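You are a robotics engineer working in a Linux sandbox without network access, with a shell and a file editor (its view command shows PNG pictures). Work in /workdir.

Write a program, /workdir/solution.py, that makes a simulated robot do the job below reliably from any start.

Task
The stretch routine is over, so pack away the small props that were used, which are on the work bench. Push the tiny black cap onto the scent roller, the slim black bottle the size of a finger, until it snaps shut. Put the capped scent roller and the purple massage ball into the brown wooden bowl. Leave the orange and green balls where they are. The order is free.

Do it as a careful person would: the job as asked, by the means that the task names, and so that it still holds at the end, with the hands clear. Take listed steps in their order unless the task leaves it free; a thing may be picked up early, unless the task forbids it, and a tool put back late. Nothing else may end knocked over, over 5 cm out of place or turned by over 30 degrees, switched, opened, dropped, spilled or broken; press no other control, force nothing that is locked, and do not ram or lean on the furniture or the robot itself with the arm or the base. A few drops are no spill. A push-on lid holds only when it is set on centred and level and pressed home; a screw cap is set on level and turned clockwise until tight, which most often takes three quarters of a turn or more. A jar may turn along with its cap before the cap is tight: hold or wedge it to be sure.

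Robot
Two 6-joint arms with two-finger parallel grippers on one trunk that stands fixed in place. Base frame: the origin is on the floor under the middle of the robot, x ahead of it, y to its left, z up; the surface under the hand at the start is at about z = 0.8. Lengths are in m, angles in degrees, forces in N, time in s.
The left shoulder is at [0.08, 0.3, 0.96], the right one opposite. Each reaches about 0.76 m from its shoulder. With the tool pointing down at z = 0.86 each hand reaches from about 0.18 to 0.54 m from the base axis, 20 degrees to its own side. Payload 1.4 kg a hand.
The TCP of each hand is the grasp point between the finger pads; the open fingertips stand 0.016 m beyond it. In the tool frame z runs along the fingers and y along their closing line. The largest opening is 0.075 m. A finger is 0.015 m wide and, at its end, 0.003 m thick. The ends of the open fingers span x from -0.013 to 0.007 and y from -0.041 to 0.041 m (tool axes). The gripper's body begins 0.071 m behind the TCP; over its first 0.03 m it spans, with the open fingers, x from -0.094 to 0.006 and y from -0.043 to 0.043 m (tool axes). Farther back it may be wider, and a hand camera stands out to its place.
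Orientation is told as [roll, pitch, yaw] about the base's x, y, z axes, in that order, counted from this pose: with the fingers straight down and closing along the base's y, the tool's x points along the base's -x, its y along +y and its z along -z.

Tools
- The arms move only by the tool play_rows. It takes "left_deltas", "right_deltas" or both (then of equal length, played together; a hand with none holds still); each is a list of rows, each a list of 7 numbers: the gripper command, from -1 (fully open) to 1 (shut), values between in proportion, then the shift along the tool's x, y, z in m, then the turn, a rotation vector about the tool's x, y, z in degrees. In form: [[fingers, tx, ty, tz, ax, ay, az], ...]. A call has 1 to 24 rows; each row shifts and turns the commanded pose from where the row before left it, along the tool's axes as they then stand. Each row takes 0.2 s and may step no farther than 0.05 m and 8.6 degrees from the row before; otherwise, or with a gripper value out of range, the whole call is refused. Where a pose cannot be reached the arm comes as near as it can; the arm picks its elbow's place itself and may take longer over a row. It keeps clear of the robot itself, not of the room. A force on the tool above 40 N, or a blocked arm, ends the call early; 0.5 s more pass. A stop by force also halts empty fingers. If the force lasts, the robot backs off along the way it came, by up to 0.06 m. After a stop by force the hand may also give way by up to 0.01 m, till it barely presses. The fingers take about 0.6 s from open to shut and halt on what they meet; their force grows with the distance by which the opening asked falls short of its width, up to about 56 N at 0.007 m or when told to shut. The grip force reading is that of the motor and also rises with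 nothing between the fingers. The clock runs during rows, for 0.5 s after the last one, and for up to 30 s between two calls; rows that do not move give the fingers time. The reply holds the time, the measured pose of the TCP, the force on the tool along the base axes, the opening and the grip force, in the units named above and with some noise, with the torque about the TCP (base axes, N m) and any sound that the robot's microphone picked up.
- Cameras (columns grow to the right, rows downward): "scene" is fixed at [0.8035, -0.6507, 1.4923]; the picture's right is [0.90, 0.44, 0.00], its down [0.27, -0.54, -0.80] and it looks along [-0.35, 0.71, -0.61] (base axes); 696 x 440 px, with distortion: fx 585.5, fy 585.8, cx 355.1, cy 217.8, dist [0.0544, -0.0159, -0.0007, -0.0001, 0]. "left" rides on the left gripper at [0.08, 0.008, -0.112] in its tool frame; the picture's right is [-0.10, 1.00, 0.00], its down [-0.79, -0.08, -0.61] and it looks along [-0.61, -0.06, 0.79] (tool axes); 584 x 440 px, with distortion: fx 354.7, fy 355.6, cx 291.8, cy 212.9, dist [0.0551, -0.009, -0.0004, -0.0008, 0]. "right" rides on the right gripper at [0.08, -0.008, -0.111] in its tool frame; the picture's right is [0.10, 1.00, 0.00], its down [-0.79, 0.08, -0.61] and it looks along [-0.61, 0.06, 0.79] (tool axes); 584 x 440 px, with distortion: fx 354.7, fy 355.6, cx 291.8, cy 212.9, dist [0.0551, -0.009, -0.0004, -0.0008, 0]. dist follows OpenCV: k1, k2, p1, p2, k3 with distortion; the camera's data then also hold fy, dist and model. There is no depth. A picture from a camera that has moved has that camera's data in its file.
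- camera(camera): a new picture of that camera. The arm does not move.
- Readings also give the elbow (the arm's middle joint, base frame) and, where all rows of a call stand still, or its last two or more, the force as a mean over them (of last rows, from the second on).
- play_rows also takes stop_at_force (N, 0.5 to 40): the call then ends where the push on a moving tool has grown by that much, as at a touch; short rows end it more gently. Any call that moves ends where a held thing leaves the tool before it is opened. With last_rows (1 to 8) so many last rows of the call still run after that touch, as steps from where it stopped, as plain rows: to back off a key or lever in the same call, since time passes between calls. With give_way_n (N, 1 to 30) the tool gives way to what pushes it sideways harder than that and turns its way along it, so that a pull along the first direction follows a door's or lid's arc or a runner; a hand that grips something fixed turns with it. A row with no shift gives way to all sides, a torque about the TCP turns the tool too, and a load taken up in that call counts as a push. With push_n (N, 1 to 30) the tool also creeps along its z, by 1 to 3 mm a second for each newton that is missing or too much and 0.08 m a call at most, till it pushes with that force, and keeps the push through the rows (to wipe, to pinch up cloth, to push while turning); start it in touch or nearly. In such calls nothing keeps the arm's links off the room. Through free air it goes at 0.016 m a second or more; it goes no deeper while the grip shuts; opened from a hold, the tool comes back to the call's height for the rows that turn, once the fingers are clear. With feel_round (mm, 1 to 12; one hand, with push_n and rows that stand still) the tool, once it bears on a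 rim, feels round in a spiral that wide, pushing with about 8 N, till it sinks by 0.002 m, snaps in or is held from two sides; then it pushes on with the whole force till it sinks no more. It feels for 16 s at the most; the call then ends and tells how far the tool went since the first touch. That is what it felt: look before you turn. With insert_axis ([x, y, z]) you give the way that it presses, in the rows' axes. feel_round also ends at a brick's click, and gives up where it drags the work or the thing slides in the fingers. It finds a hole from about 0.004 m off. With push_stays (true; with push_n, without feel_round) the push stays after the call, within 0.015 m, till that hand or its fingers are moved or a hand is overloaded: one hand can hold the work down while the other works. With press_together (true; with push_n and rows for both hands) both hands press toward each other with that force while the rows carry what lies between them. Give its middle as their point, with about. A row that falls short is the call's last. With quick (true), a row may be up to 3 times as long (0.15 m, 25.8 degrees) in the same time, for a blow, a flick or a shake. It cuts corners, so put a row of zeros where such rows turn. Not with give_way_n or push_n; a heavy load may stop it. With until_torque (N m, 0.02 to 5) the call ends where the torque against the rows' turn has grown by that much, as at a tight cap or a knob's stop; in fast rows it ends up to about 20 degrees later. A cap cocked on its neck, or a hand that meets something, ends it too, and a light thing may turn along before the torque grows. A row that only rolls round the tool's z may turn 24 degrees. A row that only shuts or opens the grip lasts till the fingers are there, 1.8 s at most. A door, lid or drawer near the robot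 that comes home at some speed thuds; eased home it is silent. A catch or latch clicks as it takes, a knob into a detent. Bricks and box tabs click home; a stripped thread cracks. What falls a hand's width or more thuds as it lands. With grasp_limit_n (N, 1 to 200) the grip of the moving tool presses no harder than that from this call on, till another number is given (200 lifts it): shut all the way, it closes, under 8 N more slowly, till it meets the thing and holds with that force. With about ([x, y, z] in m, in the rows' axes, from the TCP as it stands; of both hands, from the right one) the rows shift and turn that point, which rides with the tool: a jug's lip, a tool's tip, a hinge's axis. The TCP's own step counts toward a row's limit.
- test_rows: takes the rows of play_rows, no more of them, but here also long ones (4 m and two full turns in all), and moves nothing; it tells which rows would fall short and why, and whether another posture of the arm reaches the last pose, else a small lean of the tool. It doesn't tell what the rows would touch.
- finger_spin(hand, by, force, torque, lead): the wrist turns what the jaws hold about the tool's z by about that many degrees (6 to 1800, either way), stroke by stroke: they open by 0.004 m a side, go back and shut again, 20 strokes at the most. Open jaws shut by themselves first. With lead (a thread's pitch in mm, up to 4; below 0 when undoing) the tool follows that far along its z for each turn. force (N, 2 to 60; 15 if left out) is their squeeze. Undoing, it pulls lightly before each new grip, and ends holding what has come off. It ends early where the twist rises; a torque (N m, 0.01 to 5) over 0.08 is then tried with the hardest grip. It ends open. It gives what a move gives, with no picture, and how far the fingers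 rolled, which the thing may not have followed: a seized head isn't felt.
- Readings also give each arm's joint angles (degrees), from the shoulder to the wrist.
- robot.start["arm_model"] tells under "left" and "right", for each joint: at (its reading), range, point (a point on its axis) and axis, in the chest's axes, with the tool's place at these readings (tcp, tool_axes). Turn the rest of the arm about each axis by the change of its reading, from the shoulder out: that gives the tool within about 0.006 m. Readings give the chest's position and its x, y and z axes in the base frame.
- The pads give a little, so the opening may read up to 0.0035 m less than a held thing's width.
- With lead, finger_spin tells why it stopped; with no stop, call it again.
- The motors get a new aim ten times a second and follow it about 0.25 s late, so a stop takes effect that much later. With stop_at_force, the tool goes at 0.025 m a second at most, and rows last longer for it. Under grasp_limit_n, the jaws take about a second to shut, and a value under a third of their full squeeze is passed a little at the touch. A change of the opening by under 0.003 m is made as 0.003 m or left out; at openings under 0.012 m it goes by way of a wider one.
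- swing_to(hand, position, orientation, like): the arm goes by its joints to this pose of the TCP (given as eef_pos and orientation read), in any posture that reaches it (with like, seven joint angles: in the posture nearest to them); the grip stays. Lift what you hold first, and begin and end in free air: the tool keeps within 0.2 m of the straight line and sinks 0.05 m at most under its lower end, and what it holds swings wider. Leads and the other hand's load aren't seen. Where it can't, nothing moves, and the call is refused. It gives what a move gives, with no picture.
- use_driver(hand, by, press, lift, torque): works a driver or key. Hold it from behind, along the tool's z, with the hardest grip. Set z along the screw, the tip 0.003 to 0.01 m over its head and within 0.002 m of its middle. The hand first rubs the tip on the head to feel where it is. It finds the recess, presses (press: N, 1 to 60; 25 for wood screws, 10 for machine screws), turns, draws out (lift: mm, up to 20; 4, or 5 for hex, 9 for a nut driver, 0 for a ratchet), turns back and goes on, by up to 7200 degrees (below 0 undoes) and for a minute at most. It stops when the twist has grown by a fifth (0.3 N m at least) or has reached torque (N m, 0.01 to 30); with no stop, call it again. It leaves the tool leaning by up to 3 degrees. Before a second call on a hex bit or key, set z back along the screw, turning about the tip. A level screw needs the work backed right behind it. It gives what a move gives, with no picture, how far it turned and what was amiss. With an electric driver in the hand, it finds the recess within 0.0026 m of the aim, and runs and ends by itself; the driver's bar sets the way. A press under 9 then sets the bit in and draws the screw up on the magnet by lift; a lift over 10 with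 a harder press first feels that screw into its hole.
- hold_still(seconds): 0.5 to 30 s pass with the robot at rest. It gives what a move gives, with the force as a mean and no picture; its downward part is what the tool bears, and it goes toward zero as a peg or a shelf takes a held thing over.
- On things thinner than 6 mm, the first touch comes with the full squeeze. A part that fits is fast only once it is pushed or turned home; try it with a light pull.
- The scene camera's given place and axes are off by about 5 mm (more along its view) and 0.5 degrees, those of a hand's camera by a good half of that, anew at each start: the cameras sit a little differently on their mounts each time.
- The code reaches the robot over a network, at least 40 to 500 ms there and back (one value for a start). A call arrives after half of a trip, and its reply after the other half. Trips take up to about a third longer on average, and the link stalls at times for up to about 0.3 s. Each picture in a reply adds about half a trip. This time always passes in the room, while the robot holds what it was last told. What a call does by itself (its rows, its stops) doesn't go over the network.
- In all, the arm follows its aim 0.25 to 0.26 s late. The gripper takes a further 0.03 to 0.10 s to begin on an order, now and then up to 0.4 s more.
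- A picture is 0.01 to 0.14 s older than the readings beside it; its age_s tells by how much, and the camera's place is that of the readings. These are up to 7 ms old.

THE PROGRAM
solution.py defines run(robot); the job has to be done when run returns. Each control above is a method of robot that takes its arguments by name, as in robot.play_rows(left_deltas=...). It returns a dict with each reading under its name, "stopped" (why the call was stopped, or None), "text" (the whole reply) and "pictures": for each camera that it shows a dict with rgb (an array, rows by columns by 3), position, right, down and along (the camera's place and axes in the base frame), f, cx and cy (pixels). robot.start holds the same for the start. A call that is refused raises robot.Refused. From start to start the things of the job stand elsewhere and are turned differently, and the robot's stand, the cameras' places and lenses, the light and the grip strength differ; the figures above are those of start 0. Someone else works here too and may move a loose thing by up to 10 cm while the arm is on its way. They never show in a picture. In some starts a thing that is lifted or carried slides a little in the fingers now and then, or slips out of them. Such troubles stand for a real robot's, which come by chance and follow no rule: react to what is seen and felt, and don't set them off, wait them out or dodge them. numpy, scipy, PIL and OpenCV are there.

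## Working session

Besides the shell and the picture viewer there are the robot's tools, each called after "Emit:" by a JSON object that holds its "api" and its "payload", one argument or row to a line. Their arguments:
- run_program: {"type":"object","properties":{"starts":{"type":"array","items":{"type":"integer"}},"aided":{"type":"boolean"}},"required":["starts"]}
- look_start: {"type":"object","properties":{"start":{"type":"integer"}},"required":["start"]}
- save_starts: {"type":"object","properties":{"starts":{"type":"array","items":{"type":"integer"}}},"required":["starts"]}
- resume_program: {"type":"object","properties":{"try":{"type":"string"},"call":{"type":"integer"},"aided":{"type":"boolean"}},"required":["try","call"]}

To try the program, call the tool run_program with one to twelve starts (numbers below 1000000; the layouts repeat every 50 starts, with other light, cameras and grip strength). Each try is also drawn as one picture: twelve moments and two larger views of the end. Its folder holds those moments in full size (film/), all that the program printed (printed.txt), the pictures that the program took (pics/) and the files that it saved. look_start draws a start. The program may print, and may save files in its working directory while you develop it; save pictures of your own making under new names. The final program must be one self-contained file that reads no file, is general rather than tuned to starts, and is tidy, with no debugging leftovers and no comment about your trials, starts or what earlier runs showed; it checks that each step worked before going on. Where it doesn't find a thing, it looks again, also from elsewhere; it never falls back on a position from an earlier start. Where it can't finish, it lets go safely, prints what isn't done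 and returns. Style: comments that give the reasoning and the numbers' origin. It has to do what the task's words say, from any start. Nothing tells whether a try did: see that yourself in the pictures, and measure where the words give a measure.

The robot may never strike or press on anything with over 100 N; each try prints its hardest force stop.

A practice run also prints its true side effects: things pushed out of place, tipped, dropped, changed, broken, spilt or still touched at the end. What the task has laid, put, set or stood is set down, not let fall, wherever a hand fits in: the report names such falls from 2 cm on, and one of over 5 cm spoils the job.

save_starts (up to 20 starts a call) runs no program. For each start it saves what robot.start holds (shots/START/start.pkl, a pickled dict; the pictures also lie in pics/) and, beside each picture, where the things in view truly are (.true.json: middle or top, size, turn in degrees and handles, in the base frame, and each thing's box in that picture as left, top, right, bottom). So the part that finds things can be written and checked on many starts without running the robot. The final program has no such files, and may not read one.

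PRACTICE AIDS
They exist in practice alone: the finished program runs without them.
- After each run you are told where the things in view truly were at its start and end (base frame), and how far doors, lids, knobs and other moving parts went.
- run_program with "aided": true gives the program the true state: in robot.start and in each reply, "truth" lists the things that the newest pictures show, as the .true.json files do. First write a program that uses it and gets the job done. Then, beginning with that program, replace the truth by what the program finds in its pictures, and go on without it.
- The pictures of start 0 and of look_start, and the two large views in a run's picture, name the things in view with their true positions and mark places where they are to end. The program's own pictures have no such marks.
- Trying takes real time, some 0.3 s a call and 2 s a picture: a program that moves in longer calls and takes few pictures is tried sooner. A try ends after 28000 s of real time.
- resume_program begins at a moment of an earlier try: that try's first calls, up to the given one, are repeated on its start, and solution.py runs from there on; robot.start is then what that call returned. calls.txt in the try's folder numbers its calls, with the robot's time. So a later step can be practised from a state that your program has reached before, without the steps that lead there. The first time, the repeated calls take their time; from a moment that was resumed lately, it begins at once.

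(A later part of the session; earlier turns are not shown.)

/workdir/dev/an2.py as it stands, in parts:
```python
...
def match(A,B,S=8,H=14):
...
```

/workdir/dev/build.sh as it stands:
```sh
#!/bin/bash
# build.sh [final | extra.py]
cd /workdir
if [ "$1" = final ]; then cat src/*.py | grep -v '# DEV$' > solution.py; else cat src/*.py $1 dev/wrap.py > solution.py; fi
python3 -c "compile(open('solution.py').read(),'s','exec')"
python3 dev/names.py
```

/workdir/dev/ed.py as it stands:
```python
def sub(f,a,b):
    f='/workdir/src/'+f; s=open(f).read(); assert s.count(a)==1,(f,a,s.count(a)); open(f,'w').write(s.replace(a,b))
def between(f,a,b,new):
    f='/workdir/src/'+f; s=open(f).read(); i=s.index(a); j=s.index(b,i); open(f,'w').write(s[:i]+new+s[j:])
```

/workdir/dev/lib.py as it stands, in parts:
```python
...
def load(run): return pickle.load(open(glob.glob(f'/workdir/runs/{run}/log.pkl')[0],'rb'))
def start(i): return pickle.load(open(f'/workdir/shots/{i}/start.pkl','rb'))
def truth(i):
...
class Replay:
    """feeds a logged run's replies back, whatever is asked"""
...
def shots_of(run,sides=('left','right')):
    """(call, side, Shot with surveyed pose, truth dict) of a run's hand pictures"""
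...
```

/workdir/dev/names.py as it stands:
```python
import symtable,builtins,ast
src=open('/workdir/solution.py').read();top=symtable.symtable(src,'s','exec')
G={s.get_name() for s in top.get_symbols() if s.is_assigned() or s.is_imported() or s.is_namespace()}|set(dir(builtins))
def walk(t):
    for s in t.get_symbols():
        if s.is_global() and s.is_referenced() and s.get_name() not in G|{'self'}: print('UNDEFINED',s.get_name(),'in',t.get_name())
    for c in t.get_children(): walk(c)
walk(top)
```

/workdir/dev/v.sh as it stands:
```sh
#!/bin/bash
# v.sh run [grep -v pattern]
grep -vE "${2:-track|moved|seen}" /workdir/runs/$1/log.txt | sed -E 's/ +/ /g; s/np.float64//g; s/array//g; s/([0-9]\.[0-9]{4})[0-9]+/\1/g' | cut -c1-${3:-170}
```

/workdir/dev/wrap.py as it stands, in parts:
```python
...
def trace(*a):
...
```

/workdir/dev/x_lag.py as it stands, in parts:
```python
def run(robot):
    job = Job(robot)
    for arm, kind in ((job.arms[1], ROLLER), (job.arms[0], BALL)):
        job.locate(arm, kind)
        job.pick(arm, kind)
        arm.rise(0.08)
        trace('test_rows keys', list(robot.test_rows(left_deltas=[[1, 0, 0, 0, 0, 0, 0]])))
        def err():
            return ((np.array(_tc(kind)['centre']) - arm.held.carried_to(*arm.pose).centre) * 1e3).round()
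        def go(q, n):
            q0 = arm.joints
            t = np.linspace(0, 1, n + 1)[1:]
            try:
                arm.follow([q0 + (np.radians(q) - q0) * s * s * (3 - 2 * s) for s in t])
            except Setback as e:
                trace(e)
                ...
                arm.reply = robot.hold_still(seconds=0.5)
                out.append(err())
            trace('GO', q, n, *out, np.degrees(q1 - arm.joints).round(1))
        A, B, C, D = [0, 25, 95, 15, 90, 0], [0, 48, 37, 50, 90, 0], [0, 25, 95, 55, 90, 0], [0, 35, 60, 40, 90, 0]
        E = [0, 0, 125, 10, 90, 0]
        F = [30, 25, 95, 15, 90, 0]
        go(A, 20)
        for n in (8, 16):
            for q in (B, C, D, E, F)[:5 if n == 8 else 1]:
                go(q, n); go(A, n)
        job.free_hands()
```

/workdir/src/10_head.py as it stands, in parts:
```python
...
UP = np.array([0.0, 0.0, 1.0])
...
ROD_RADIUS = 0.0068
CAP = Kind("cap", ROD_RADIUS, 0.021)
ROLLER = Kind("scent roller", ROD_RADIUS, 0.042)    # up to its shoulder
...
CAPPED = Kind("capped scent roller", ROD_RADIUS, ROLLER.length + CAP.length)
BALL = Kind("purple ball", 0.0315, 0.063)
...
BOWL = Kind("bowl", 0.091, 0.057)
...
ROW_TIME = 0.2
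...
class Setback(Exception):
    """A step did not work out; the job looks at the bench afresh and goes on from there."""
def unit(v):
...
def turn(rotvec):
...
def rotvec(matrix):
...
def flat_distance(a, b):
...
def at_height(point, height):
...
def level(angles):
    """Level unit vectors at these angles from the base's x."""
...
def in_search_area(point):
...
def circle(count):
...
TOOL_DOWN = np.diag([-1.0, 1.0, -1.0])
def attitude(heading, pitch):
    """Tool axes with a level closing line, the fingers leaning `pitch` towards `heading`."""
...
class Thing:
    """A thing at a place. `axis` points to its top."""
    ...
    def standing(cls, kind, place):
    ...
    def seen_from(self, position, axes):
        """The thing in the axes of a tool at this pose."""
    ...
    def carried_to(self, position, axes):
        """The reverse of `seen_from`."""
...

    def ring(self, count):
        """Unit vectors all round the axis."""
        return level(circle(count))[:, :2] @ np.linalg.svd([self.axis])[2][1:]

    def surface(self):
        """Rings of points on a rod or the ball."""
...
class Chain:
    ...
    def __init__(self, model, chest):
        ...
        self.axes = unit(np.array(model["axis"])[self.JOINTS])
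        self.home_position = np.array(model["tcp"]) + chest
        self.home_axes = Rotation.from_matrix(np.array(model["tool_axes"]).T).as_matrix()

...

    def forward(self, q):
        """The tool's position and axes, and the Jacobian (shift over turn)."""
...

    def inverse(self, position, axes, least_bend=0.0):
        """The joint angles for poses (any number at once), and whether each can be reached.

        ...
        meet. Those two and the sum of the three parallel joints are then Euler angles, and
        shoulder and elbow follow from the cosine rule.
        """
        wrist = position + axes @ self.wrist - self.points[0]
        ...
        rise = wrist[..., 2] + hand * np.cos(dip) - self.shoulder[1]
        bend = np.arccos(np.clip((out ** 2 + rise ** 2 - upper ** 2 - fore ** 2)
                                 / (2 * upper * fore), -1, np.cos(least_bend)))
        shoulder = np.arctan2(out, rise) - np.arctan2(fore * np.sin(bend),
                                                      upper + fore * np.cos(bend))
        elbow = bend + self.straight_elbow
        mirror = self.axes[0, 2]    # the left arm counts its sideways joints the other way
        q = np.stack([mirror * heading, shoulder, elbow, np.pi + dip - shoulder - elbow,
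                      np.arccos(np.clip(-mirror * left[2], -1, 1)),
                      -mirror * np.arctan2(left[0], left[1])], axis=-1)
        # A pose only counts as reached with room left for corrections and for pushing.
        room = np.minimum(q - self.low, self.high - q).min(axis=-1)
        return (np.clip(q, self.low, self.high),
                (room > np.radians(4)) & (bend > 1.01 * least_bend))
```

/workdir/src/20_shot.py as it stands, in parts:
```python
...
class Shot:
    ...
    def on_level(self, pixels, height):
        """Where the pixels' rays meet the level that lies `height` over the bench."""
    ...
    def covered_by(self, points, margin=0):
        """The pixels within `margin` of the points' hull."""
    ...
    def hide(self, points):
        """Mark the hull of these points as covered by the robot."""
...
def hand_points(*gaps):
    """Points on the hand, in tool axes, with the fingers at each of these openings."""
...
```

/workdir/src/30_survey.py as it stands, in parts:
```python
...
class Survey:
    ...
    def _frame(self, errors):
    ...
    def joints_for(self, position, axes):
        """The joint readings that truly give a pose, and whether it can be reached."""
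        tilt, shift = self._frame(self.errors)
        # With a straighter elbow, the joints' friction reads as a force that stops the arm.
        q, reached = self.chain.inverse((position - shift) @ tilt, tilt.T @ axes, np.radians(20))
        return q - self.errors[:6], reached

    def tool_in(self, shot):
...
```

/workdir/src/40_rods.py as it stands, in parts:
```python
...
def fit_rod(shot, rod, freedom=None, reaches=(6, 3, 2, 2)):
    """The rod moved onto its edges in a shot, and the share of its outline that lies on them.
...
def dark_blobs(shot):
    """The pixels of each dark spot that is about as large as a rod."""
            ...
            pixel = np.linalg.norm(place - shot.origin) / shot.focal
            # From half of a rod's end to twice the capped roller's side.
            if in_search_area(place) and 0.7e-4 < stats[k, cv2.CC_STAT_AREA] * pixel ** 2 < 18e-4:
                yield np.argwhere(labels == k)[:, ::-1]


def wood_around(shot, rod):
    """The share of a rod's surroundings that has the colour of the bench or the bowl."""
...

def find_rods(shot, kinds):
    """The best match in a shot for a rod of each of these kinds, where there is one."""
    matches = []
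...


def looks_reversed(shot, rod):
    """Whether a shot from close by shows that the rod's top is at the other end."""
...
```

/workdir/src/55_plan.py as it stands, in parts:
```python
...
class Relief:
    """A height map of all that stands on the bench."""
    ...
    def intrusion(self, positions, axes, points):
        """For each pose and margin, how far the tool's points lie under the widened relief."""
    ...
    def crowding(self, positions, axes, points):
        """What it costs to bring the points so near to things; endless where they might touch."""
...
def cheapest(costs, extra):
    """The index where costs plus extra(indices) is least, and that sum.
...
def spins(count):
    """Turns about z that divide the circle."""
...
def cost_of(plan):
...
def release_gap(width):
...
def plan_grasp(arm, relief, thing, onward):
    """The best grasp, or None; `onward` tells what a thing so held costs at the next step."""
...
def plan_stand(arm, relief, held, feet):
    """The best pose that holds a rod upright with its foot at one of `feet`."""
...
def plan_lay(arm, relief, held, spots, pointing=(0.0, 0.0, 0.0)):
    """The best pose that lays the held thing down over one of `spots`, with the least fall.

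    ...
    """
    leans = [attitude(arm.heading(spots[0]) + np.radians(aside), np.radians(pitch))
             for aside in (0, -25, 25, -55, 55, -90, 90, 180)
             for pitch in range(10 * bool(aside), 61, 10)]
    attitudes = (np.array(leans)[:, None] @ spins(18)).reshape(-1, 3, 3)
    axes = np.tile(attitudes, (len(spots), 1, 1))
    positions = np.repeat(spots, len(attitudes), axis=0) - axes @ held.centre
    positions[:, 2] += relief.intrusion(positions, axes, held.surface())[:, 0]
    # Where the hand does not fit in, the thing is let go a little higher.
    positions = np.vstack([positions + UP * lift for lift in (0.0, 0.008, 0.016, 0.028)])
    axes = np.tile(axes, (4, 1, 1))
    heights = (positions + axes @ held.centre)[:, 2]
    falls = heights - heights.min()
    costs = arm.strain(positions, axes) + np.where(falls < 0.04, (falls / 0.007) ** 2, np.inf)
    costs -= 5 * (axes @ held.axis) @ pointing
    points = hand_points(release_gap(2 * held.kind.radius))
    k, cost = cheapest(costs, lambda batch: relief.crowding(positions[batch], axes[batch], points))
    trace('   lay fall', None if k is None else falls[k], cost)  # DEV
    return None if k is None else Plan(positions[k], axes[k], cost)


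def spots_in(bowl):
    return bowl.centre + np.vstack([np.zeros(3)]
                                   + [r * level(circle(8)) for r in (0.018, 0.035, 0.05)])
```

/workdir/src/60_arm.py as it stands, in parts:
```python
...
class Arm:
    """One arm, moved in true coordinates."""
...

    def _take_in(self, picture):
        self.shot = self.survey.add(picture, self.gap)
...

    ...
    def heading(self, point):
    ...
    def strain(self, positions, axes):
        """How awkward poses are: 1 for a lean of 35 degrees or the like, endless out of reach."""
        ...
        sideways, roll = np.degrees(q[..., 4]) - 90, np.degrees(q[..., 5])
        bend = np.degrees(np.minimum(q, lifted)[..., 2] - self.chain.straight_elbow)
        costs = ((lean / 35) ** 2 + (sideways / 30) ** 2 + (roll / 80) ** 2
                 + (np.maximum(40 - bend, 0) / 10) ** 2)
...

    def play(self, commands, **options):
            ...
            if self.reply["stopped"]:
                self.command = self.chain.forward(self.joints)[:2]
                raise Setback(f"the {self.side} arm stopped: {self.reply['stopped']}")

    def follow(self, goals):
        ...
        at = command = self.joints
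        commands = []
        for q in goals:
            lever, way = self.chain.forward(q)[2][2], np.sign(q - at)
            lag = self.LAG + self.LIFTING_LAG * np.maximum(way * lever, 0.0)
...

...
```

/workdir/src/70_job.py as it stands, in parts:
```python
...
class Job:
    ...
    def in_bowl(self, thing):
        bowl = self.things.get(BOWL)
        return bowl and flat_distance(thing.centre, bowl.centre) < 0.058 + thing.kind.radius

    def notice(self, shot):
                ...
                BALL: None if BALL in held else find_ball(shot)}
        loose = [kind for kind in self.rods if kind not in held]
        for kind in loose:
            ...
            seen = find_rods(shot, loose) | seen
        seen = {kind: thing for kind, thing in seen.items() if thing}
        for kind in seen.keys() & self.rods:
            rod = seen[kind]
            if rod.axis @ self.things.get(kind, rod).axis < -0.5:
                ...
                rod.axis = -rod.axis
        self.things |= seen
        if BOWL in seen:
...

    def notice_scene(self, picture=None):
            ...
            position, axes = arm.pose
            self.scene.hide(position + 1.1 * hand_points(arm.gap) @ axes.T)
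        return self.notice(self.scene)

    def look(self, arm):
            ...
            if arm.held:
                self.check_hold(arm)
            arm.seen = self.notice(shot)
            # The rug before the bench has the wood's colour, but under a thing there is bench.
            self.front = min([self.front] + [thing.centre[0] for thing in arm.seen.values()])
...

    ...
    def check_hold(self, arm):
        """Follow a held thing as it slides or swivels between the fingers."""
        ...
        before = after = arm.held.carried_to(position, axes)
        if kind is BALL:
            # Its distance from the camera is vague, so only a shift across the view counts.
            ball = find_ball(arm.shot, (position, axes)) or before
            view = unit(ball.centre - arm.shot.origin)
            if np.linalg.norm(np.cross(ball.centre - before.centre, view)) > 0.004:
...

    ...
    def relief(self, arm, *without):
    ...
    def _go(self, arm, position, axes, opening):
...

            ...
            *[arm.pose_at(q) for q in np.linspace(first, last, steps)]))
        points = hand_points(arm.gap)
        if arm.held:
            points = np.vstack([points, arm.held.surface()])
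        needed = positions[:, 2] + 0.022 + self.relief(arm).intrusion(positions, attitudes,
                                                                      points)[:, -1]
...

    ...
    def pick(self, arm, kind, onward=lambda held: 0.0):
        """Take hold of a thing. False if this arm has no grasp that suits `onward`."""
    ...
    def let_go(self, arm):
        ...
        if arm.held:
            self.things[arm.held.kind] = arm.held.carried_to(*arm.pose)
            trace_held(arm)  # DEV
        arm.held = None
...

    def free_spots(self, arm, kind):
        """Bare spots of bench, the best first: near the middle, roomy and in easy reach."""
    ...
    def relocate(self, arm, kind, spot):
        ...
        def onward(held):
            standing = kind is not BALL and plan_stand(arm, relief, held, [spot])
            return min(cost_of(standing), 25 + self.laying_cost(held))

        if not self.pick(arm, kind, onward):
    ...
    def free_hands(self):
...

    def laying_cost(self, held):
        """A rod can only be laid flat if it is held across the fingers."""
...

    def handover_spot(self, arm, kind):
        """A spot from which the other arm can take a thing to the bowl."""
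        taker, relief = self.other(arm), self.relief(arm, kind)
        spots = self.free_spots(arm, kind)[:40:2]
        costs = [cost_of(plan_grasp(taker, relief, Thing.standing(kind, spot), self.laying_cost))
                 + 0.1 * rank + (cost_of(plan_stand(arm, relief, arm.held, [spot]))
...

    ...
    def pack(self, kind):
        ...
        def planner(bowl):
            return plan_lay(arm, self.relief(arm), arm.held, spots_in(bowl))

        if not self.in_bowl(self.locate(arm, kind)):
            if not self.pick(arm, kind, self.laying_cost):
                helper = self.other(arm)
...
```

```bash
cd /workdir; dev/v.sh 020_start0 "track|moved|seen" 200 | grep -E "GO|keys|stopp|Error|line"
```

```text
[16 27s] test_rows keys ['stopped', 'text', 'every row is in reach', 'truth', 'pictures']
[20 35s] GO [0, 25, 95, 15, 90, 0] 20 [-3. 2. 2.] [-3. 2. 3.] [-3. 2. 3.] [-3. 2. 3.] [ 0. -0. -0. -0. 0.1 0. ]
[24 40s] GO [0, 48, 37, 50, 90, 0] 8 [-3. -0. 2.] [-3. -0. 2.] [-3. -0. 2.] [-3. -0. 2.] [ 0. -0. 0.1 -0. 0. -0. ]
[28 46s] GO [0, 25, 95, 15, 90, 0] 8 [-2. 0. 2.] [-2. 0. 2.] [-2. 0. 2.] [-2. 0. 2.] [-0. 0. -0. 0. -0. 0.]
[32 52s] GO [0, 25, 95, 55, 90, 0] 8 [1. 0. 3.] [1. 0. 3.] [1. 0. 3.] [1. 0. 3.] [0. 0. 0. 0. 0. 0.]
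[36 57s] GO [0, 25, 95, 15, 90, 0] 8 [-2. 1. 2.] [-2. 1. 3.] [-2. 1. 3.] [-2. 1. 3.] [ 0. -0. 0. 0. 0. -0.]
[40 63s] GO [0, 35, 60, 40, 90, 0] 8 [-2. -0. 3.] [-2. -1. 3.] [-2. -1. 3.] [-2. -1. 3.] [-0.1 -0. 0. -0. -0.1 0. ]
[44 68s] GO [0, 25, 95, 15, 90, 0] 8 [-3. 1. 3.] [-3. 1. 3.] [-3. 1. 3.] [-3. 1. 3.] [-0. 0. -0. 0. 0. -0.]
[48 74s] GO [0, 0, 125, 10, 90, 0] 8 [-2. -0. 3.] [-2. -0. 3.] [-2. -0. 3.] [-2. -0. 3.] [-0. 0. -0. -0. 0. -0.]
[52 79s] GO [0, 25, 95, 15, 90, 0] 8 [-2. 1. 3.] [-2. 1. 3.] [-3. 1. 3.] [-3. 1. 3.] [-0. 0. 0. 0. 0. -0.]
[56 85s] GO [30, 25, 95, 15, 90, 0] 8 [-2. -2. 4.] [-2. -2. 4.] [-2. -2. 3.] [-2. -1. 3.] [-0. -0. -0. -0. 0. -0.]
[60 91s] GO [0, 25, 95, 15, 90, 0] 8 [-3. 2. 3.] [-3. 2. 3.] [-3. 2. 3.] [-2. 2. 3.] [ 0. -0. 0. 0. -0. 0.]
[64 98s] GO [0, 48, 37, 50, 90, 0] 16 [-3. -1. 3.] [-3. -1. 3.] [-3. -1. 3.] [-3. -1. 3.] [ 0. -0. 0. 0. -0. 0.]
[68 106s] GO [0, 25, 95, 15, 90, 0] 16 [-3. 1. 2.] [-3. 1. 2.] [-3. 1. 2.] [-2. 1. 2.] [ 0. 0. -0.1 0. -0. 0. ]
[90 145s] test_rows keys ['stopped', 'text', 'every row is in reach', 'truth', 'pictures']
[94 153s] GO [0, 25, 95, 15, 90, 0] 20 [-1. -3. -6.] [-1. -3. -6.] [-1. -3. -6.] [-1. -3. -6.] [ 0. 0. -0. -0. -0. 0.]
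[98 159s] GO [0, 48, 37, 50, 90, 0] 8 [-2. -4. -7.] [-2. -4. -7.] [-2. -4. -7.] [-2. -4. -7.] [ 0. 0. -0.1 0. -0. 0. ]
[102 164s] GO [0, 25, 95, 15, 90, 0] 8 [-1. -2. -6.] [-1. -2. -6.] [-1. -2. -6.] [-2. -2. -6.] [ 0. 0. -0. -0. 0. -0.]
[106 170s] GO [0, 25, 95, 55, 90, 0] 8 [-3. -0. -3.] [-3. 0. -3.] [-3. 0. -3.] [-3. 0. -3.] [-0. -0. -0. -0. 0. -0.]
[110 176s] GO [0, 25, 95, 15, 90, 0] 8 [-1. -2. -6.] [-1. -2. -6.] [-1. -2. -6.] [-2. -2. -6.] [ 0. 0. 0. 0. -0. 0.]
[114 181s] GO [0, 35, 60, 40, 90, 0] 8 [-1. -2. -6.] [-2. -2. -6.] [-2. -2. -6.] [-2. -2. -6.] [ 0. -0.1 0.2 -0.1 -0. 0. ]
[118 187s] GO [0, 25, 95, 15, 90, 0] 8 [-1. -2. -6.] [-1. -2. -6.] [-1. -2. -6.] [-1. -2. -6.] [ 0. 0. -0.1 0.1 -0. 0. ]
[122 192s] GO [0, 0, 125, 10, 90, 0] 8 [-1. -1. -5.] [-1. -1. -5.] [-1. -1. -5.] [-1. -1. -5.] [ 0. 0. -0. -0. 0. 0.]
[126 198s] GO [0, 25, 95, 15, 90, 0] 8 [-1. -2. -5.] [-1. -1. -5.] [-1. -1. -5.] [-1. -1. -5.] [-0. 0. 0. 0. 0. -0.]
[130 204s] GO [30, 25, 95, 15, 90, 0] 8 [-3. 1. -6.] [-3. 2. -6.] [-3. 2. -6.] [-3. 2. -5.] [-0.1 0. 0. 0. -0.1 -0. ]
[134 210s] GO [0, 25, 95, 15, 90, 0] 8 [-2. -2. -6.] [-2. -2. -6.] [-2. -2. -6.] [-2. -2. -6.] [-0. -0. 0. -0. -0.1 -0. ]
[138 217s] GO [0, 48, 37, 50, 90, 0] 16 [-2. -3. -7.] [-2. -3. -7.] [-2. -3. -7.] [-2. -3. -7.] [ 0. -0. 0. 0. -0. 0.]
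[142 224s] GO [0, 25, 95, 15, 90, 0] 16 [-2. -2. -6.] [-2. -2. -6.] [-2. -2. -6.] [-2. -2. -6.] [ 0. 0. -0. 0. 0. -0.]
```

```bash
cd /workdir; python3 - <<'EOF'
s=open('dev/x_lag.py').read()
s=s.replace("((job.arms[1], ROLLER), (job.arms[0], BALL))","((job.arms[0], BALL),)")
s=s.replace("        trace('test_rows keys', list(robot.test_rows(left_deltas=[[1, 0, 0, 0, 0, 0, 0]])))\n","        trace('keys',np.degrees(arm.survey.errors[:8]),arm.survey.errors[8:]*1e3)\n")
s=s.replace("""            for q in (B, C, D, E, F)[:5 if n == 8 else 1]:
""","""            for q in (B, C, [0, 25, 95, -20, 90, 0], [19, 50, 36, 79, 90, 0], [0, 30, 60, 79, 90, 0], [19, 55, 36, 79, 90, 0]):
""").replace("(8, 16)","(8,)")
s=s.replace("        job.free_hands()","        for n in (10, 20):\n            go([19, 55, 36, 79, 90, 0], n); go([19, 15, 115, -4, 90, 0], n)\n        job.free_hands()")
open('dev/x_lag.py','w').write(s)
EOF
dev/build.sh dev/x_lag.py
```

```text
(no output)
```

Emit:
{"api": "run_program", "payload": {
  "starts": [5],
  "aided": true
}}

```text
start 5: the program ran to its end; ended at 162 s after 97 calls; force stops 0; side effects: none; picture: runs/021_start5/film.png
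truly, at the start (base frame, m): scent roller middle [0.743, -0.074, 0.824], turned 49.0 degrees; massage ball middle [0.489, -0.067, 0.831], turned -92.0 degrees; ball bowl middle [0.754, 0.123, 0.828], turned -90.0 degrees; roller cap middle [0.5, -0.17, 0.81], turned 0.0 degrees; add key middle [0.631, -0.355, 0.859], slid to -0.0 (shut 0.0, open 0.002); hold timer middle [0.625, -0.395, 0.829], turned -90.0 degrees; start key middle [0.631, -0.395, 0.859], slid to -0.0 (shut 0.0, open 0.002); clear key middle [0.631, -0.435, 0.859], slid to -0.0 (shut 0.0, open 0.002); strap ring middle [0.597, -0.495, 0.802], turned 0.0 degrees; sponge middle [0.725, -0.375, 0.816]; yoga block middle [0.715, 0.435, 0.838], turned -9.0 degrees; mat spray trigger middle [0.81, -0.369, 0.98], turned to -0.0 degrees (shut 0.0, open 20.0)
truly, at the end (base frame, m): scent roller middle [0.743, -0.074, 0.824], turned 49.0 degrees; massage ball middle [0.53, 0.136, 0.831], turned 68.0 degrees; ball bowl middle [0.754, 0.123, 0.828], turned -90.0 degrees; middle bench drawer middle [0.55, 0.0, 0.668], slid to 0.0 (shut 0.0, open 0.36); roller cap middle [0.5, -0.17, 0.81], turned 0.0 degrees; strap ring middle [0.597, -0.495, 0.802], turned 0.0 degrees; clear key middle [0.631, -0.435, 0.859], slid to -0.0 (shut 0.0, open 0.002); start key middle [0.631, -0.395, 0.859], slid to -0.0 (shut 0.0, open 0.002); hold timer middle [0.625, -0.395, 0.829], turned -90.0 degrees; add key middle [0.631, -0.355, 0.859], slid to -0.0 (shut 0.0, open 0.002); yoga block middle [0.715, 0.435, 0.838], turned -9.0 degrees; sponge middle [0.725, -0.375, 0.816]
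truly, parts that move: add key slides from 0 (shut) to 2 (open) mm: -0 at the start, -0 to -0 on the way, -0 at the end; start key slides from 0 (shut) to 2 (open) mm: -0 at the start, -0 to -0 on the way, -0 at the end; clear key slides from 0 (shut) to 2 (open) mm: -0 at the start, -0 to -0 on the way, -0 at the end; mat spray trigger turns from 0 (shut) to 20 (open) degrees: -0 at the start, -0 to -0 on the way, -0 at the end; middle bench drawer slides from 0 (shut) to 360 (open) mm: 0 at the start, 0 to 0 on the way, 0 at the end
```

```bash
cd /workdir; dev/v.sh 021_start5 "track|moved|seen" 200 | grep -E "GO|keys|stopp|Error|line"
```

```text
[19 35s] keys [-0. 1.23 -0.36 -8.13 -0.64 4.1 -0.03 -1.18] [-0. 0. 1.16]
[23 43s] GO [0, 25, 95, 15, 90, 0] 20 [-5. -2. -5.] [-5. -2. -5.] [-5. -2. -5.] [-5. -2. -5.] [ 0. 0. 0. -0. -0. 0.]
[27 49s] GO [0, 48, 37, 50, 90, 0] 8 [ 5. -0. 43.] [-9. -0. -2.] [-13. -0. -10.] [-13. -0. -10.] [ 0. 0.1 -0.6 0.8 -0. 0. ]
[31 55s] GO [0, 25, 95, 15, 90, 0] 8 [-38. -2. -44.] [-8. -0. -5.] [-9. -0. -6.] [-9. -0. -5.] [-0.1 0.1 0.8 0. 0. -0. ]
[35 60s] GO [0, 25, 95, 55, 90, 0] 8 [-9. -1. 1.] [-9. -1. 1.] [-9. -1. 1.] [-9. -1. 1.] [ 0. 0. 0. -0. -0. 0.]
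[39 66s] GO [0, 25, 95, 15, 90, 0] 8 [-9. 1. -6.] [-9. 1. -6.] [-9. 1. -6.] [-9. 1. -6.] [-0. -0. -0. 0. 0. -0.]
[43 71s] GO [0, 25, 95, -20, 90, 0] 8 [ -4. -2. -11.] [ -4. -2. -11.] [ -4. -2. -11.] [ -4. -2. -11.] [ 0. -0. -0. -0. -0. 0.]
[47 77s] GO [0, 25, 95, 15, 90, 0] 8 [-9. 1. -6.] [-9. 1. -6.] [-9. 1. -6.] [-9. 1. -6.] [0. 0. 0. 0. 0. 0.]
[51 83s] GO [19, 50, 36, 79, 90, 0] 8 [ 9. -1. 38.] [-8. 5. 6.] [-16. 8. -5.] [-16. 8. -5.] [-0. 0.1 -0.5 0.8 0. -0. ]
[52 86s] REPLY stopped in row 9 (left hand): the arm was blocked; the commanded pose is now the measured one ['stopped in row 9 (left hand): the arm was blocked; the commanded pose is now the measured
[52 86s] the left arm stopped: stopped in row 9 (left hand): the arm was blocked; the commanded pose is now the measured one
[55 89s] GO [0, 25, 95, 15, 90, 0] 8 [-30. -1. -32.] [-9. -1. -6.] [-9. -1. -6.] [-9. -1. -6.] [ 0. -0. 1.3 -0.4 -0. 0.1]
[59 94s] GO [0, 30, 60, 79, 90, 0] 8 [-11. 0. -0.] [-11. 0. -0.] [-11. 0. -1.] [-11. 1. -1.] [-0. -0. 0.1 -0. -0. 0.1]
[63 100s] GO [0, 25, 95, 15, 90, 0] 8 [-11. -1. -7.] [-10. -1. -7.] [-10. -1. -7.] [-10. -1. -7.] [ 0. 0. -0. -0. -0. 0.]
[67 106s] GO [19, 55, 36, 79, 90, 0] 8 [15. -4. 50.] [18. -4. 75.] [ 7. -0. 48.] [-14. 7. 14.] [-0. 0.4 -0.4 0.8 0. -0. ]
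[68 109s] REPLY stopped in row 9 (left hand): the arm was blocked; the commanded pose is now the measured one ['stopped in row 9 (left hand): the arm was blocked; the commanded pose is now the measure
[68 109s] the left arm stopped: stopped in row 9 (left hand): the arm was blocked; the commanded pose is now the measured one
[71 112s] GO [0, 25, 95, 15, 90, 0] 8 [-87. -2. -85.] [ -79. -2. -101.] [-54. -2. -67.] [-24. -1. -25.] [ 0. -0.7 -0.3 -1.6 0. -0. ]
[75 118s] GO [19, 55, 36, 79, 90, 0] 10 [15. -3. 52.] [12. -1. 51.] [-9. 6. 19.] [-30. 12. -5.] [ 0. 0.9 -0.4 1. -0. 0. ]
[76 121s] REPLY stopped in row 11 (left hand): the arm was blocked; the commanded pose is now the measured one ['stopped in row 11 (left hand): the arm was blocked; the commanded pose is now the measu
[76 121s] the left arm stopped: stopped in row 11 (left hand): the arm was blocked; the commanded pose is now the measured one
[79 124s] GO [19, 15, 115, -4, 90, 0] 10 [ -91. 35. -113.] [-69. 27. -85.] [-36. 14. -46.] [-12. 6. -8.] [-0. -0.6 0.3 -1.3 0. -0. ]
[83 132s] GO [19, 55, 36, 79, 90, 0] 20 [16. -3. 63.] [ 6. 0. 51.] [-15. 8. 17.] [-37. 16. -10.] [-0. 1.6 -0.7 1.4 0. -0. ]
[84 138s] REPLY stopped in row 21 (left hand): the arm was blocked; the commanded pose is now the measured one ['stopped in row 21 (left hand): the arm was blocked; the commanded pose is now the measu
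[84 138s] the left arm stopped: stopped in row 21 (left hand): the arm was blocked; the commanded pose is now the measured one
[87 141s] GO [19, 15, 115, -4, 90, 0] 20 [-101. 37. -116.] [-66. 26. -80.] [-34. 14. -41.] [-11. 6. -8.] [ 0. 0. 0.4 -1.3 -0. 0. ]
```

```bash
cd /workdir/dev; cat > t26.py <<'EOF'
from lib import *
L=load('021_start5');r=Replay('021_start5');A=Arm(r,'left');ch=A.chain
for k,c in enumerate(L):
    if k<20 or k>88 or 'left_joint angles' not in c['r']: continue
    A.reply=c['r'];q=A.joints
    b=np.array([t['centre'] for t in c['r']['truth'] if t['name']=='massage ball'][0])
    p,ax,J=ch.forward(q);d=b-p;h=level(A.heading(p))
    if k%4==3 or np.degrees(q[2])<40: print(k,c['r']['clock'],np.degrees(q[1:4]).round(1),'true-read radial,z',round(d@h*1e3),round(d[2]*1e3),c['r']['left_contact_force'])
EOF
python3 t26.py; cat > t27.py <<'EOF'
from lib import *
for run in sorted(os.listdir('../runs')):
    if run[:3] in ('012','013','016'):
        L=load(run);P=dict((k,s.tool) for k,side,s,T in shots_of(run));out=[]
        for side in ('left','right'):
            A=Arm(Replay(run),side);v=[]
            for k,c in enumerate(L):
                if side+'_deltas' in c['k']: A.reply=c['r']
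                if c['k'].get('camera')==side and k in P:
                    p,ax,_=A.chain.forward(A.joints);v.append(np.degrees(rotvec(ax.T@P[k][1])))
            out.append(np.median(v,axis=0).round(1) if v else None)
        print(run,*out)
EOF
python3 t27.py
```

```text
23 43.4 [25.  95.2 15. ] true-read radial,z -10 29 [3.0, -0.2, -2.1]
24 45.8 [50.2 35.5 52.2] true-read radial,z 1 76 [15.9, -0.7, 4.5]
25 46.8 [50.1 35.6 51.4] true-read radial,z -14 31 [14.5, 0.1, 3.0]
26 47.9 [50.1 36.  51.4] true-read radial,z -17 23 [13.4, 0.4, 2.9]
27 49.0 [50.1 36.1 51.4] true-read radial,z -17 23 [14.1, 0.4, 2.7]
31 54.6 [25.  96.2 14.1] true-read radial,z -13 29 [-2.4, 1.3, -5.0]
35 60.2 [25.1 94.5 55.6] true-read radial,z -1 9 [-1.5, -0.6, -1.5]
39 65.8 [25.1 94.7 15.5] true-read radial,z -13 28 [-1.0, -0.3, 0.4]
43 71.4 [ 25.   95.2 -20.2] true-read radial,z -31 37 [1.7, 0.2, 0.2]
47 77.1 [25.1 94.9 15.3] true-read radial,z -13 29 [-1.5, -0.1, -2.5]
48 79.5 [51.7 35.1 80.7] true-read radial,z 15 51 [12.6, -4.1, 2.2]
49 80.5 [51.6 35.2 80. ] true-read radial,z -3 19 [13.1, -3.4, 2.6]
50 81.6 [51.6 35.6 79.9] true-read radial,z -12 7 [12.2, -4.5, 2.3]
51 82.7 [51.6 35.6 79.9] true-read radial,z -12 7 [12.1, -3.8, 2.3]
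55 88.9 [25.2 96.5 15.6] true-read radial,z -13 28 [-2.1, -0.7, -2.0]
59 94.5 [29.7 58.4 78.6] true-read radial,z -5 13 [-3.8, 1.3, -3.7]
63 100.1 [24.8 92.8 14.8] true-read radial,z -16 29 [5.3, -0.3, -0.4]
64 102.5 [60.2 26.1 84.2] true-read radial,z 22 60 [9.7, -3.0, 0.6]
65 103.6 [60.4 26.4 84.3] true-read radial,z 25 85 [12.2, -4.2, 0.3]
66 104.6 [59.8 26.5 83.6] true-read radial,z 13 59 [12.0, -3.5, 0.6]
67 105.7 [59.8 26.5 83.3] true-read radial,z -9 25 [11.8, -3.5, 0.1]
71 111.8 [22.  96.8 13.3] true-read radial,z -30 11 [-9.8, -1.0, -4.9]
72 114.6 [61.  29.2 83.9] true-read radial,z 21 59 [14.2, -2.9, 0.7]
73 115.7 [60.1 29.2 83.4] true-read radial,z 18 60 [12.4, -3.7, 0.2]
74 116.7 [60.1 29.2 83.1] true-read radial,z -4 28 [12.8, -3.0, 1.3]
75 117.8 [60.1 29.6 82.9] true-read radial,z -26 4 [12.1, -4.1, 0.7]
79 124.3 [ 13.6 116.6  -4.8] true-read radial,z -22 31 [-5.8, 2.5, -1.2]
80 129.2 [62.  26.1 85.7] true-read radial,z 23 70 [9.3, -2.6, 1.1]
81 130.2 [60.4 26.4 84.7] true-read radial,z 12 60 [7.9, -2.9, 0.8]
82 131.3 [60.4 26.3 84.5] true-read radial,z -10 27 [9.5, -3.5, 1.1]
83 132.4 [60.4 26.8 84.3] true-read radial,z -33 0 [6.3, -3.0, 0.3]
87 140.9 [ 14.1 116.3  -4.8] true-read radial,z -22 31 [-4.5, 1.0, -3.5]
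012_start11 [1.5 3.9 0.9] [ 0.4 -5.7 -1. ]
012_start2 [ 1.9 -1.6 -2.1] [-0.7 -1.1  0.2]
012_start23 [-1.3  0.1  1.8] [-1.1  3.3  5.1]
012_start4 [-0.5  0.2 -1.9] [-1.4  0.9  1.2]
012_start5 None [ 0.  -0.4 -1.1]
012_start9 [-0.9  4.5 -0.4] [-1.3  5.5 -0.5]
013_start1 [-0.7  2.1  0.8] [-0.6 -3.7 -2.3]
013_start18 [-3.3 -0.9  0.1] [ 1.8 -0.1  3.1]
013_start24 [ 0.   0.9 -1.8] [ 0.7 -0.2 -1. ]
013_start32 None [ 0.2 -0.3  2.1]
013_start39 [ 0.3 -0.9 -1.5] [ 1.4 -1.8 -0.5]
013_start5 [ 0.1 -8.2 -3.5] [-0.  -0.4 -0.8]
016_start18 [-3.2 -0.8 -0.1] [ 1.7 -0.2  3.1]
016_start24 [-0.3  0.8 -1.8] [ 0.7 -0.1 -1. ]
016_start32 [-2.  -0.2 -0.9] [ 0.3 -0.3  2.1]
016_start5 [ 0.3 -8.3 -3.4] [-0.1 -0.4 -0.8]
```

```bash
cd /workdir/dev && python3 - <<'EOF'
from ed import *
# --- reach limit on the true elbow too
sub('10_head.py','def inverse(self, position, axes, least_bend=0.0):','def inverse(self, position, axes, spare=0.0):')
sub('10_head.py','''        shoulder and elbow follow from the cosine rule.
''','''        shoulder and elbow follow from the cosine rule; they stay `spare` short of full stretch.
''')
sub('10_head.py','''        bend = np.arccos(np.clip((out ** 2 + rise ** 2 - upper ** 2 - fore ** 2)
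                                 / (2 * upper * fore), -1, np.cos(least_bend)))
''','''        longest = upper + fore - spare
        span = np.minimum(np.hypot(out, rise), longest)
        bend = np.arccos(np.clip((span ** 2 - upper ** 2 - fore ** 2) / (2 * upper * fore), -1, 1))
''')
sub('10_head.py','''        return (np.clip(q, self.low, self.high),
                (room > np.radians(4)) & (bend > 1.01 * least_bend))
''','''        return np.clip(q, self.low, self.high), (room > np.radians(4)) & (span < longest)
''')
sub('30_survey.py','''        # With a straighter elbow, the joints' friction reads as a force that stops the arm.
        q, reached = self.chain.inverse((position - shift) @ tilt, tilt.T @ axes, np.radians(20))
        return q - self.errors[:6], reached
''','''        # Both as read and truly, the elbow stays bent by 20 degrees, which takes 8 mm of its
        # reach. When it is straighter, the joints' friction reads as a force that stops the arm.
        spare = 0.008 + np.maximum(unit(position - self.chain.points[0]) @ shift, 0.0)
        q, reached = self.chain.inverse((position - shift) @ tilt, tilt.T @ axes, spare)
        return q - self.errors[:6], reached

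    def bends(self, q):
        """The elbow's bend at these readings, as read and as it truly is."""
        read = q[..., 2] - self.chain.straight_elbow
        stretch = level(self.chain.mirror * q[..., 0]) @ self._frame(self.errors)[1]
        return read, 2 * np.arccos(np.minimum(np.cos(read / 2)
                                              + stretch / self.chain.lengths[:2].sum(), 1.0))
''')
sub('10_head.py','''        mirror = self.axes[0, 2]    # the left arm counts its sideways joints the other way
        q = np.stack([mirror * heading, shoulder, elbow, np.pi + dip - shoulder - elbow,
                      np.arccos(np.clip(-mirror * left[2], -1, 1)),
                      -mirror * np.arctan2''','''        q = np.stack([self.mirror * heading, shoulder, elbow, np.pi + dip - shoulder - elbow,
                      np.arccos(np.clip(-self.mirror * left[2], -1, 1)),
                      -self.mirror * np.arctan2''')
sub('10_head.py','''        self.home_position =''','''        self.mirror = self.axes[0, 2]   # the left arm counts its sideways joints the other way
        self.home_position =''')
sub('60_arm.py','''        bend = np.degrees(np.minimum(q, lifted)[..., 2] - self.chain.straight_elbow)
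''','''        bend = np.degrees(np.minimum(*self.survey.bends(np.minimum(q, lifted))))
''')
sub('60_arm.py','''                self.command = self.chain.forward(self.joints)[:2]
                raise Setback(f"the {self.side} arm stopped: {self.reply['stopped']}")
''','''                reason = self.reply["stopped"]
                self._anchor()
                raise Setback(f"the {self.side} arm stopped: {reason}")

    def _anchor(self):
        """Command the pose that the arm is in, since a stop leaves the command unknown."""
        position, angles, joints = (self.reply[f"{self.side}_{reading}"]
                                    for reading in ("eef_pos", "orientation", "joint angles"))
        self.command = (np.array(position),
                        Rotation.from_euler("xyz", angles, degrees=True).as_matrix() @ TOOL_DOWN)
        self.reply = self.robot.swing_to(hand=self.side, position=position, orientation=angles,
                                         like=joints)
''')
sub('60_arm.py','''        commands = []
        for q in goals:
''','''        # Towards full stretch the elbow's true bend parts from its reading. The arm strays by
        # centimetres if the two part faster than 0.2 radians a second, so it slows down there.
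        steps = []
        for a, b in itertools.pairwise([at, *goals]):
            parting = np.subtract(*self.survey.bends(b)) - np.subtract(*self.survey.bends(a))
            steps.extend(np.linspace(a, b, 2 + int(abs(parting) / (0.12 * ROW_TIME)))[1:])
        commands = []
        for q in steps:
''')
# --- lay planner
between('55_plan.py','    leans = [attitude(arm.heading(spots[0])','    trace(\'   lay fall','''    leans = [attitude(arm.heading(spots[0]) + np.radians(aside), np.radians(pitch))
             for aside in (0, -25, 25, -55, 55, -90, 90, 180)
             for pitch in (range(10, 61, 10) if aside else range(0, 81, 5))]
    attitudes = (np.array(leans)[:, None] @ spins(18)).reshape(-1, 3, 3)
    axes = np.tile(attitudes, (len(spots), 1, 1))
    positions = np.repeat(spots, len(attitudes), axis=0) - axes @ held.centre
    positions[:, 2] += relief.intrusion(positions, axes, held.surface())[:, 0]
    resting = (positions + axes @ held.centre)[:, 2].min()
    # Where the hand does not fit in, the thing is let go a little higher.
    points = hand_points(release_gap(2 * held.kind.radius))
    reached = np.isfinite(arm.strain(positions, axes))
    if not reached.any():
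        return None
    positions, axes = positions[reached], axes[reached]
    depths = relief.intrusion(positions, axes, points)[:, 1:2]
    positions = np.vstack([positions + UP * np.maximum(depths + room, 0.0)
                           for room in (0.002, 0.006, 0.012)])
    axes = np.tile(axes, (3, 1, 1))
    falls = (positions + axes @ held.centre)[:, 2] - resting
    costs = (arm.strain(positions, axes) - 5 * (axes @ held.axis) @ pointing
             + np.where(falls < 0.045, (falls / 0.006) ** 2, np.inf))
    k, cost = cheapest(costs, lambda batch: relief.crowding(positions[batch], axes[batch], points))
''')
sub('55_plan.py','''def spots_in(bowl):
    return bowl.centre + np.vstack([np.zeros(3)]
                                   + [r * level(circle(8)) for r in (0.018, 0.035, 0.05)])
''','''def spots_in(bowl, heading):
    rings = [radius * level(heading + circle(8)) for radius in (0.015, 0.03, 0.042, 0.05)]
    return bowl.centre + np.vstack([np.zeros(3), *rings])
''')
sub('70_job.py','spots_in(bowl))','spots_in(bowl, arm.heading(bowl.centre)))')
sub('70_job.py','0.058 + thing','0.062 + thing')
EOF
cat > t9.py <<'EOF'
from lib import *
import lib
class R: pass
def desc(arm,p):
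    if p is None: return 'NONE'
    q=np.degrees(arm.joints_for(p.position,p.axes)[0]);return 'c%.0f l%d b%d r%d'%(p.cost,np.degrees(np.arccos(-p.axes[2,2]))+.5,q[2]-13.8,q[5])
for i in (0,8,9,5,24):
  for e in (-8,-4,0,4,7):
    r=R();r.start=start(i);L=Arm(r,'left');T=truth(i);L.survey.errors[3]=np.radians(e);L.slack*=0;t=time.time()
    bowl=Thing.standing(BOWL,T['ball bowl']);sp=spots_in(bowl,L.heading(bowl.centre))
    falls=[];lib.trace=lambda *a:falls.append(a[1])
    ax=attitude(0,np.radians(55));c=Thing.standing(CAPPED,[.5,0]);h=c.seen_from(at_height(c.centre,.054)-ax@[-.001,0,.009],ax)
    p=plan_lay(L,Relief([bowl],[]),h,sp);s='lay '+desc(L,p)
    if p: c=h.carried_to(p.position,p.axes);s+=' off%.0f tilt%.0f'%(flat_distance(c.centre,bowl.centre)*1e3,np.degrees(np.arcsin(abs(c.axis[2]))))
    h=Thing(BALL,[-.004,0,-0.001])
    p=plan_lay(L,Relief([bowl],[]),h,sp);s+=' | ball '+desc(L,p)
    if p: s+=' off%.0f'%(flat_distance(h.carried_to(p.position,p.axes).centre,bowl.centre)*1e3)
    print(i,e,s,(np.array(falls,float)*1e3).round(),'%.2f'%flat_distance(bowl.centre,L.base),'%.1fs'%(time.time()-t))
EOF
python3 t9.py
```

```text
0 -8 lay c8 l25 b39 r-96 off15 tilt27 | ball c2 l40 b43 r0 off0 [14.  1.] 0.58 1.3s
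0 -4 lay c8 l25 b48 r94 off15 tilt27 | ball c2 l40 b52 r0 off0 [14.  1.] 0.58 1.0s
0 0 lay c8 l25 b56 r-95 off15 tilt27 | ball c2 l40 b59 r0 off0 [14.  1.] 0.58 1.0s
0 4 lay c8 l25 b62 r-94 off15 tilt27 | ball c2 l40 b66 r0 off0 [14.  1.] 0.58 1.0s
0 7 lay c8 l25 b66 r-93 off15 tilt27 | ball c2 l40 b70 r0 off0 [14.  1.] 0.58 1.0s
8 -8 lay c10 l40 b47 r75 off15 tilt32 | ball c2 l45 b37 r0 off0 [16.  0.] 0.61 0.9s
8 -4 lay c9 l30 b45 r-97 off30 tilt25 | ball c2 l40 b45 r0 off15 [14.  1.] 0.61 1.1s
8 0 lay c9 l30 b54 r-96 off30 tilt25 | ball c2 l45 b55 r0 off0 [14.  1.] 0.61 0.9s
8 4 lay c9 l30 b60 r-96 off30 tilt25 | ball c2 l45 b62 r0 off0 [14.  1.] 0.61 1.0s
8 7 lay c9 l30 b65 r-96 off30 tilt25 | ball c2 l45 b67 r0 off0 [14.  1.] 0.61 0.9s
9 -8 lay c20 l55 b30 r-39 off30 tilt57 | ball c9 l60 b27 r0 off15 [23. 11.] 0.69 1.0s
9 -4 lay c17 l55 b34 r57 off15 tilt42 | ball c7 l60 b28 r0 off0 [19.  5.] 0.69 0.8s
9 0 lay c17 l55 b45 r57 off15 tilt42 | ball c7 l60 b41 r0 off0 [19.  5.] 0.69 0.8s
9 4 lay c17 l55 b53 r57 off15 tilt42 | ball c7 l60 b50 r0 off0 [19.  5.] 0.69 0.8s
9 7 lay c18 l55 b59 r58 off15 tilt42 | ball c7 l60 b55 r0 off0 [19.  5.] 0.69 0.7s
5 -8 lay c21 l60 b33 r0 off42 tilt85 | ball c16 l65 b28 r0 off30 [25. 19.] 0.72 0.7s
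5 -4 lay c21 l60 b44 r0 off42 tilt85 | ball c13 l65 b30 r0 off15 [25. 15.] 0.72 0.7s
5 0 lay c21 l60 b52 r0 off42 tilt85 | ball c13 l65 b41 r0 off15 [25. 15.] 0.72 0.7s
5 4 lay c21 l60 b60 r0 off42 tilt85 | ball c13 l65 b50 r0 off15 [25. 15.] 0.72 0.7s
5 7 lay c21 l60 b64 r0 off42 tilt85 | ball c13 l65 b56 r0 off15 [25. 15.] 0.72 0.8s
24 -8 lay c24 l70 b30 r0 off50 tilt75 | ball c51 l75 b26 r0 off50 [25. 39.] 0.76 0.6s
24 -4 lay c23 l70 b36 r0 off42 tilt75 | ball c27 l70 b32 r0 off50 [25. 27.] 0.76 0.7s
24 0 lay c23 l70 b46 r0 off42 tilt75 | ball c28 l70 b43 r0 off50 [25. 27.] 0.76 0.7s
24 4 lay c23 l70 b55 r0 off42 tilt75 | ball c28 l70 b52 r0 off50 [25. 27.] 0.76 0.7s
24 7 lay c23 l70 b60 r0 off42 tilt75 | ball c28 l70 b57 r0 off50 [25. 27.] 0.76 0.8s
```

```bash
cd /workdir/dev && python3 - <<'EOF'
from ed import *
between('40_rods.py','def find_rods(','def looks_reversed','''def rods_on_blobs(shot, kinds):
    """Rods of these kinds fitted to each dark spot, each with how well it matches."""
    for pixels, kind in itertools.product(dark_blobs(shot), kinds):
        flat = shot.on_level(pixels, ROD_RADIUS)
        longest = np.linalg.eigh(np.cov(flat.T))[1][:, -1]
        guesses = [Thing(kind, shot.on_level(pixels.mean(axis=0), kind.length / 2)[0])]
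        # The cap is too stubby for its blob's long axis to tell how it lies.
        guesses += [Thing(kind, flat.mean(axis=0), turn(UP * angle) @ longest)
                    for angle in ((0.0, 0.8, -0.8, 1.6) if kind is CAP else (0.0,))]
        for guess in guesses:
            if wood_around(shot, guess) > 0.3:
                rod, on_edges = fit_rod(shot, guess)
                yield rod, on_edges * wood_around(shot, rod)


def find_rods(shot, kinds, known):
    """The best match in a shot for each of these kinds, sought first where it is `known`."""
    matches = [fit_rod(shot, known[kind], reaches=(10, 6, 3, 2, 2))
               for kind in kinds if kind in known]
    matches = [(rod, on_edges + 0.1) for rod, on_edges in matches if on_edges > 0.65]
    if len(matches) < len(kinds):
        matches += rods_on_blobs(shot, kinds)
    # From afar a standing rod fits as well as one that lies along the view, and the cap
    # nearly fits the roller's end: the likelier one gets a head start.
    matches = [(rod, score + 0.06 * rod.stands + 0.03 * (rod.kind is not CAP))
               for rod, score in matches]
    best, taken = {}, np.zeros(shot.value.shape, bool)
    for rod, score in sorted(matches, key=lambda match: -match[1]):
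        covered = shot.covered_by(rod.surface())
        if score > 0.75 and (covered & taken).sum() < 0.3 * covered.sum():
            taken |= covered
            best.setdefault(rod.kind, rod)
            rod.score = score  # DEV
    for kind, rod in best.items():
        if rod.axis @ known.get(kind, rod).axis < -0.5:
            rod.axis = -rod.axis
        if looks_reversed(shot, rod):
            rod.axis = -rod.axis
    return best


''')
sub('40_rods.py','''            # From half of a rod's end to twice the capped roller's side.
            if in_search_area(place) and 0.7e-4 < stats[k, cv2.CC_STAT_AREA] * pixel ** 2 < 18e-4:
''','''            area = stats[k, cv2.CC_STAT_AREA] * pixel ** 2
            # From half of a rod's end to twice the capped roller's side, and six pixels wide.
            if in_search_area(place) and 0.7e-4 < area < 18e-4 and pixel < ROD_RADIUS / 3:
''')
between('70_job.py','        loose = [kind for kind in self.rods','        self.things |= seen','''        seen = {kind: thing for kind, thing in seen.items() if thing}
        seen |= find_rods(shot, [kind for kind in self.rods if kind not in held], self.things)
''')
sub('70_job.py','''                self.check_hold(arm)
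            arm.seen''','''                self.check_hold(arm)
                shot.hide(arm.held.carried_to(*arm.pose).surface())
            arm.seen''')
sub('70_job.py','''            self.scene.hide(position + 1.1 * hand_points(arm.gap) @ axes.T)
''','''            self.scene.hide(position + 1.1 * arm.bulk() @ axes.T)
''')
sub('70_job.py','''        points = hand_points(arm.gap)
        if arm.held:
            points = np.vstack([points, arm.held.surface()])
''','''        points = arm.bulk()
''')
sub('60_arm.py','''    def _take_in(self''','''    def bulk(self):
        """Points on the hand and on what it holds, in tool axes."""
        return np.vstack([hand_points(self.gap), *([self.held.surface()] if self.held else [])])

    def _take_in(self''')
sub('70_job.py','''            self.things[arm.held.kind] = arm.held.carried_to(*arm.pose)
''','''            self.things[arm.held.kind] = arm.held.carried_to(*arm.pose).settled()
''')
sub('10_head.py','''    def ring(self''','''    def settled(self):
        """The thing as it will come to rest; a rod topples from a lean of about 12 degrees."""
        if self.kind is BALL:
            return Thing.standing(BALL, self.centre)
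        if abs(self.axis[2]) > np.cos(np.radians(12)):
            return Thing(self.kind, at_height(self.centre, self.kind.length / 2),
                         UP * np.sign(self.axis[2]))
        return Thing(self.kind, at_height(self.centre, ROD_RADIUS), unit(self.axis * [1, 1, 0]))

    def ring(self''')
sub('70_job.py','''            return min(cost_of(standing), 25 + self.laying_cost(held))
''','''            # Failing that, it can only be laid flat if it is held across the fingers.
            return min(cost_of(standing), 25 + 20 * held.axis[2] ** 2)
''')
sub('70_job.py','''            standing = kind is not BALL and plan_stand(arm, relief, held, [spot])
            # Failing''','''            if kind is BALL:
                return 0.0
            standing = plan_stand(arm, relief, held, [spot])
            # Failing''')
between('70_job.py','    def laying_cost(','    def handover_spot','''    def packing_costs(self, arm):
        """A function that tells what it costs this arm to lay a thing so held into the bowl."""
        bowl, known = self.things.get(BOWL), {}

        def cost(held):
            if held.kind is BALL or not bowl:
                return 0.0
            hold = tuple(np.round(np.r_[held.axis * 20, held.centre * 400]))
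            if hold not in known:
                known[hold] = cost_of(plan_pack(arm, Relief([bowl], []), held, bowl))
            return known[hold]

        return cost

''')
sub('70_job.py','''        spots = self.free_spots(arm, kind)[:40:2]
        costs = [cost_of(plan_grasp(taker, relief, Thing.standing(kind, spot), self.laying_cost))''','''        spots, onward = self.free_spots(arm, kind)[:60:2], self.packing_costs(taker)
        costs = [cost_of(plan_grasp(taker, relief, Thing.standing(kind, spot), onward))''')
sub('70_job.py','self.pick(arm, kind, self.laying_cost)','self.pick(arm, kind, self.packing_costs(arm))')
sub('70_job.py','plan_lay(arm, self.relief(arm), arm.held, spots_in(bowl, arm.heading(bowl.centre)))','plan_pack(arm, self.relief(arm), arm.held, bowl)')
between('55_plan.py','def spots_in','\n\n\n','''def plan_pack(arm, relief, held, bowl):
    """The best pose that lays the held thing into the bowl."""
    around = level(arm.heading(bowl.centre) + circle(8))
    offsets = np.vstack([np.zeros(3)] + [radius * around for radius in (0.015, 0.03, 0.042, 0.05)])
    return plan_lay(arm, relief, held, bowl.centre + offsets)''')
sub('55_plan.py',"    trace('   lay fall', None if k is None else falls[k], cost)  # DEV\n","    if held is arm.held: trace('   lay fall', None if k is None else falls[k], cost)  # DEV\n")
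EOF
sed -i 's/find_rods(\([a-z]*\),\(\[[A-Z,]*\]\|([A-Z,]*)\))/find_rods(\1,\2,{})/' t4.py t23.py; ./build.sh; python3 t4.py | head -2
```

```text
cap 7 - - 14 12 9 - - - - - 3 11 - - 6 7 5 6 6 - - 4 11 6 - 4 - - 11 6 - - 7 19 6 8 14 7 5
scent roller 6 8 - 14 14 7 - - 3 - - 3 13 9 - 6 7 4 8 6 - - 4 10 6 - 5 - - 11 7 - - 6 18 7 6 13 7 5
```

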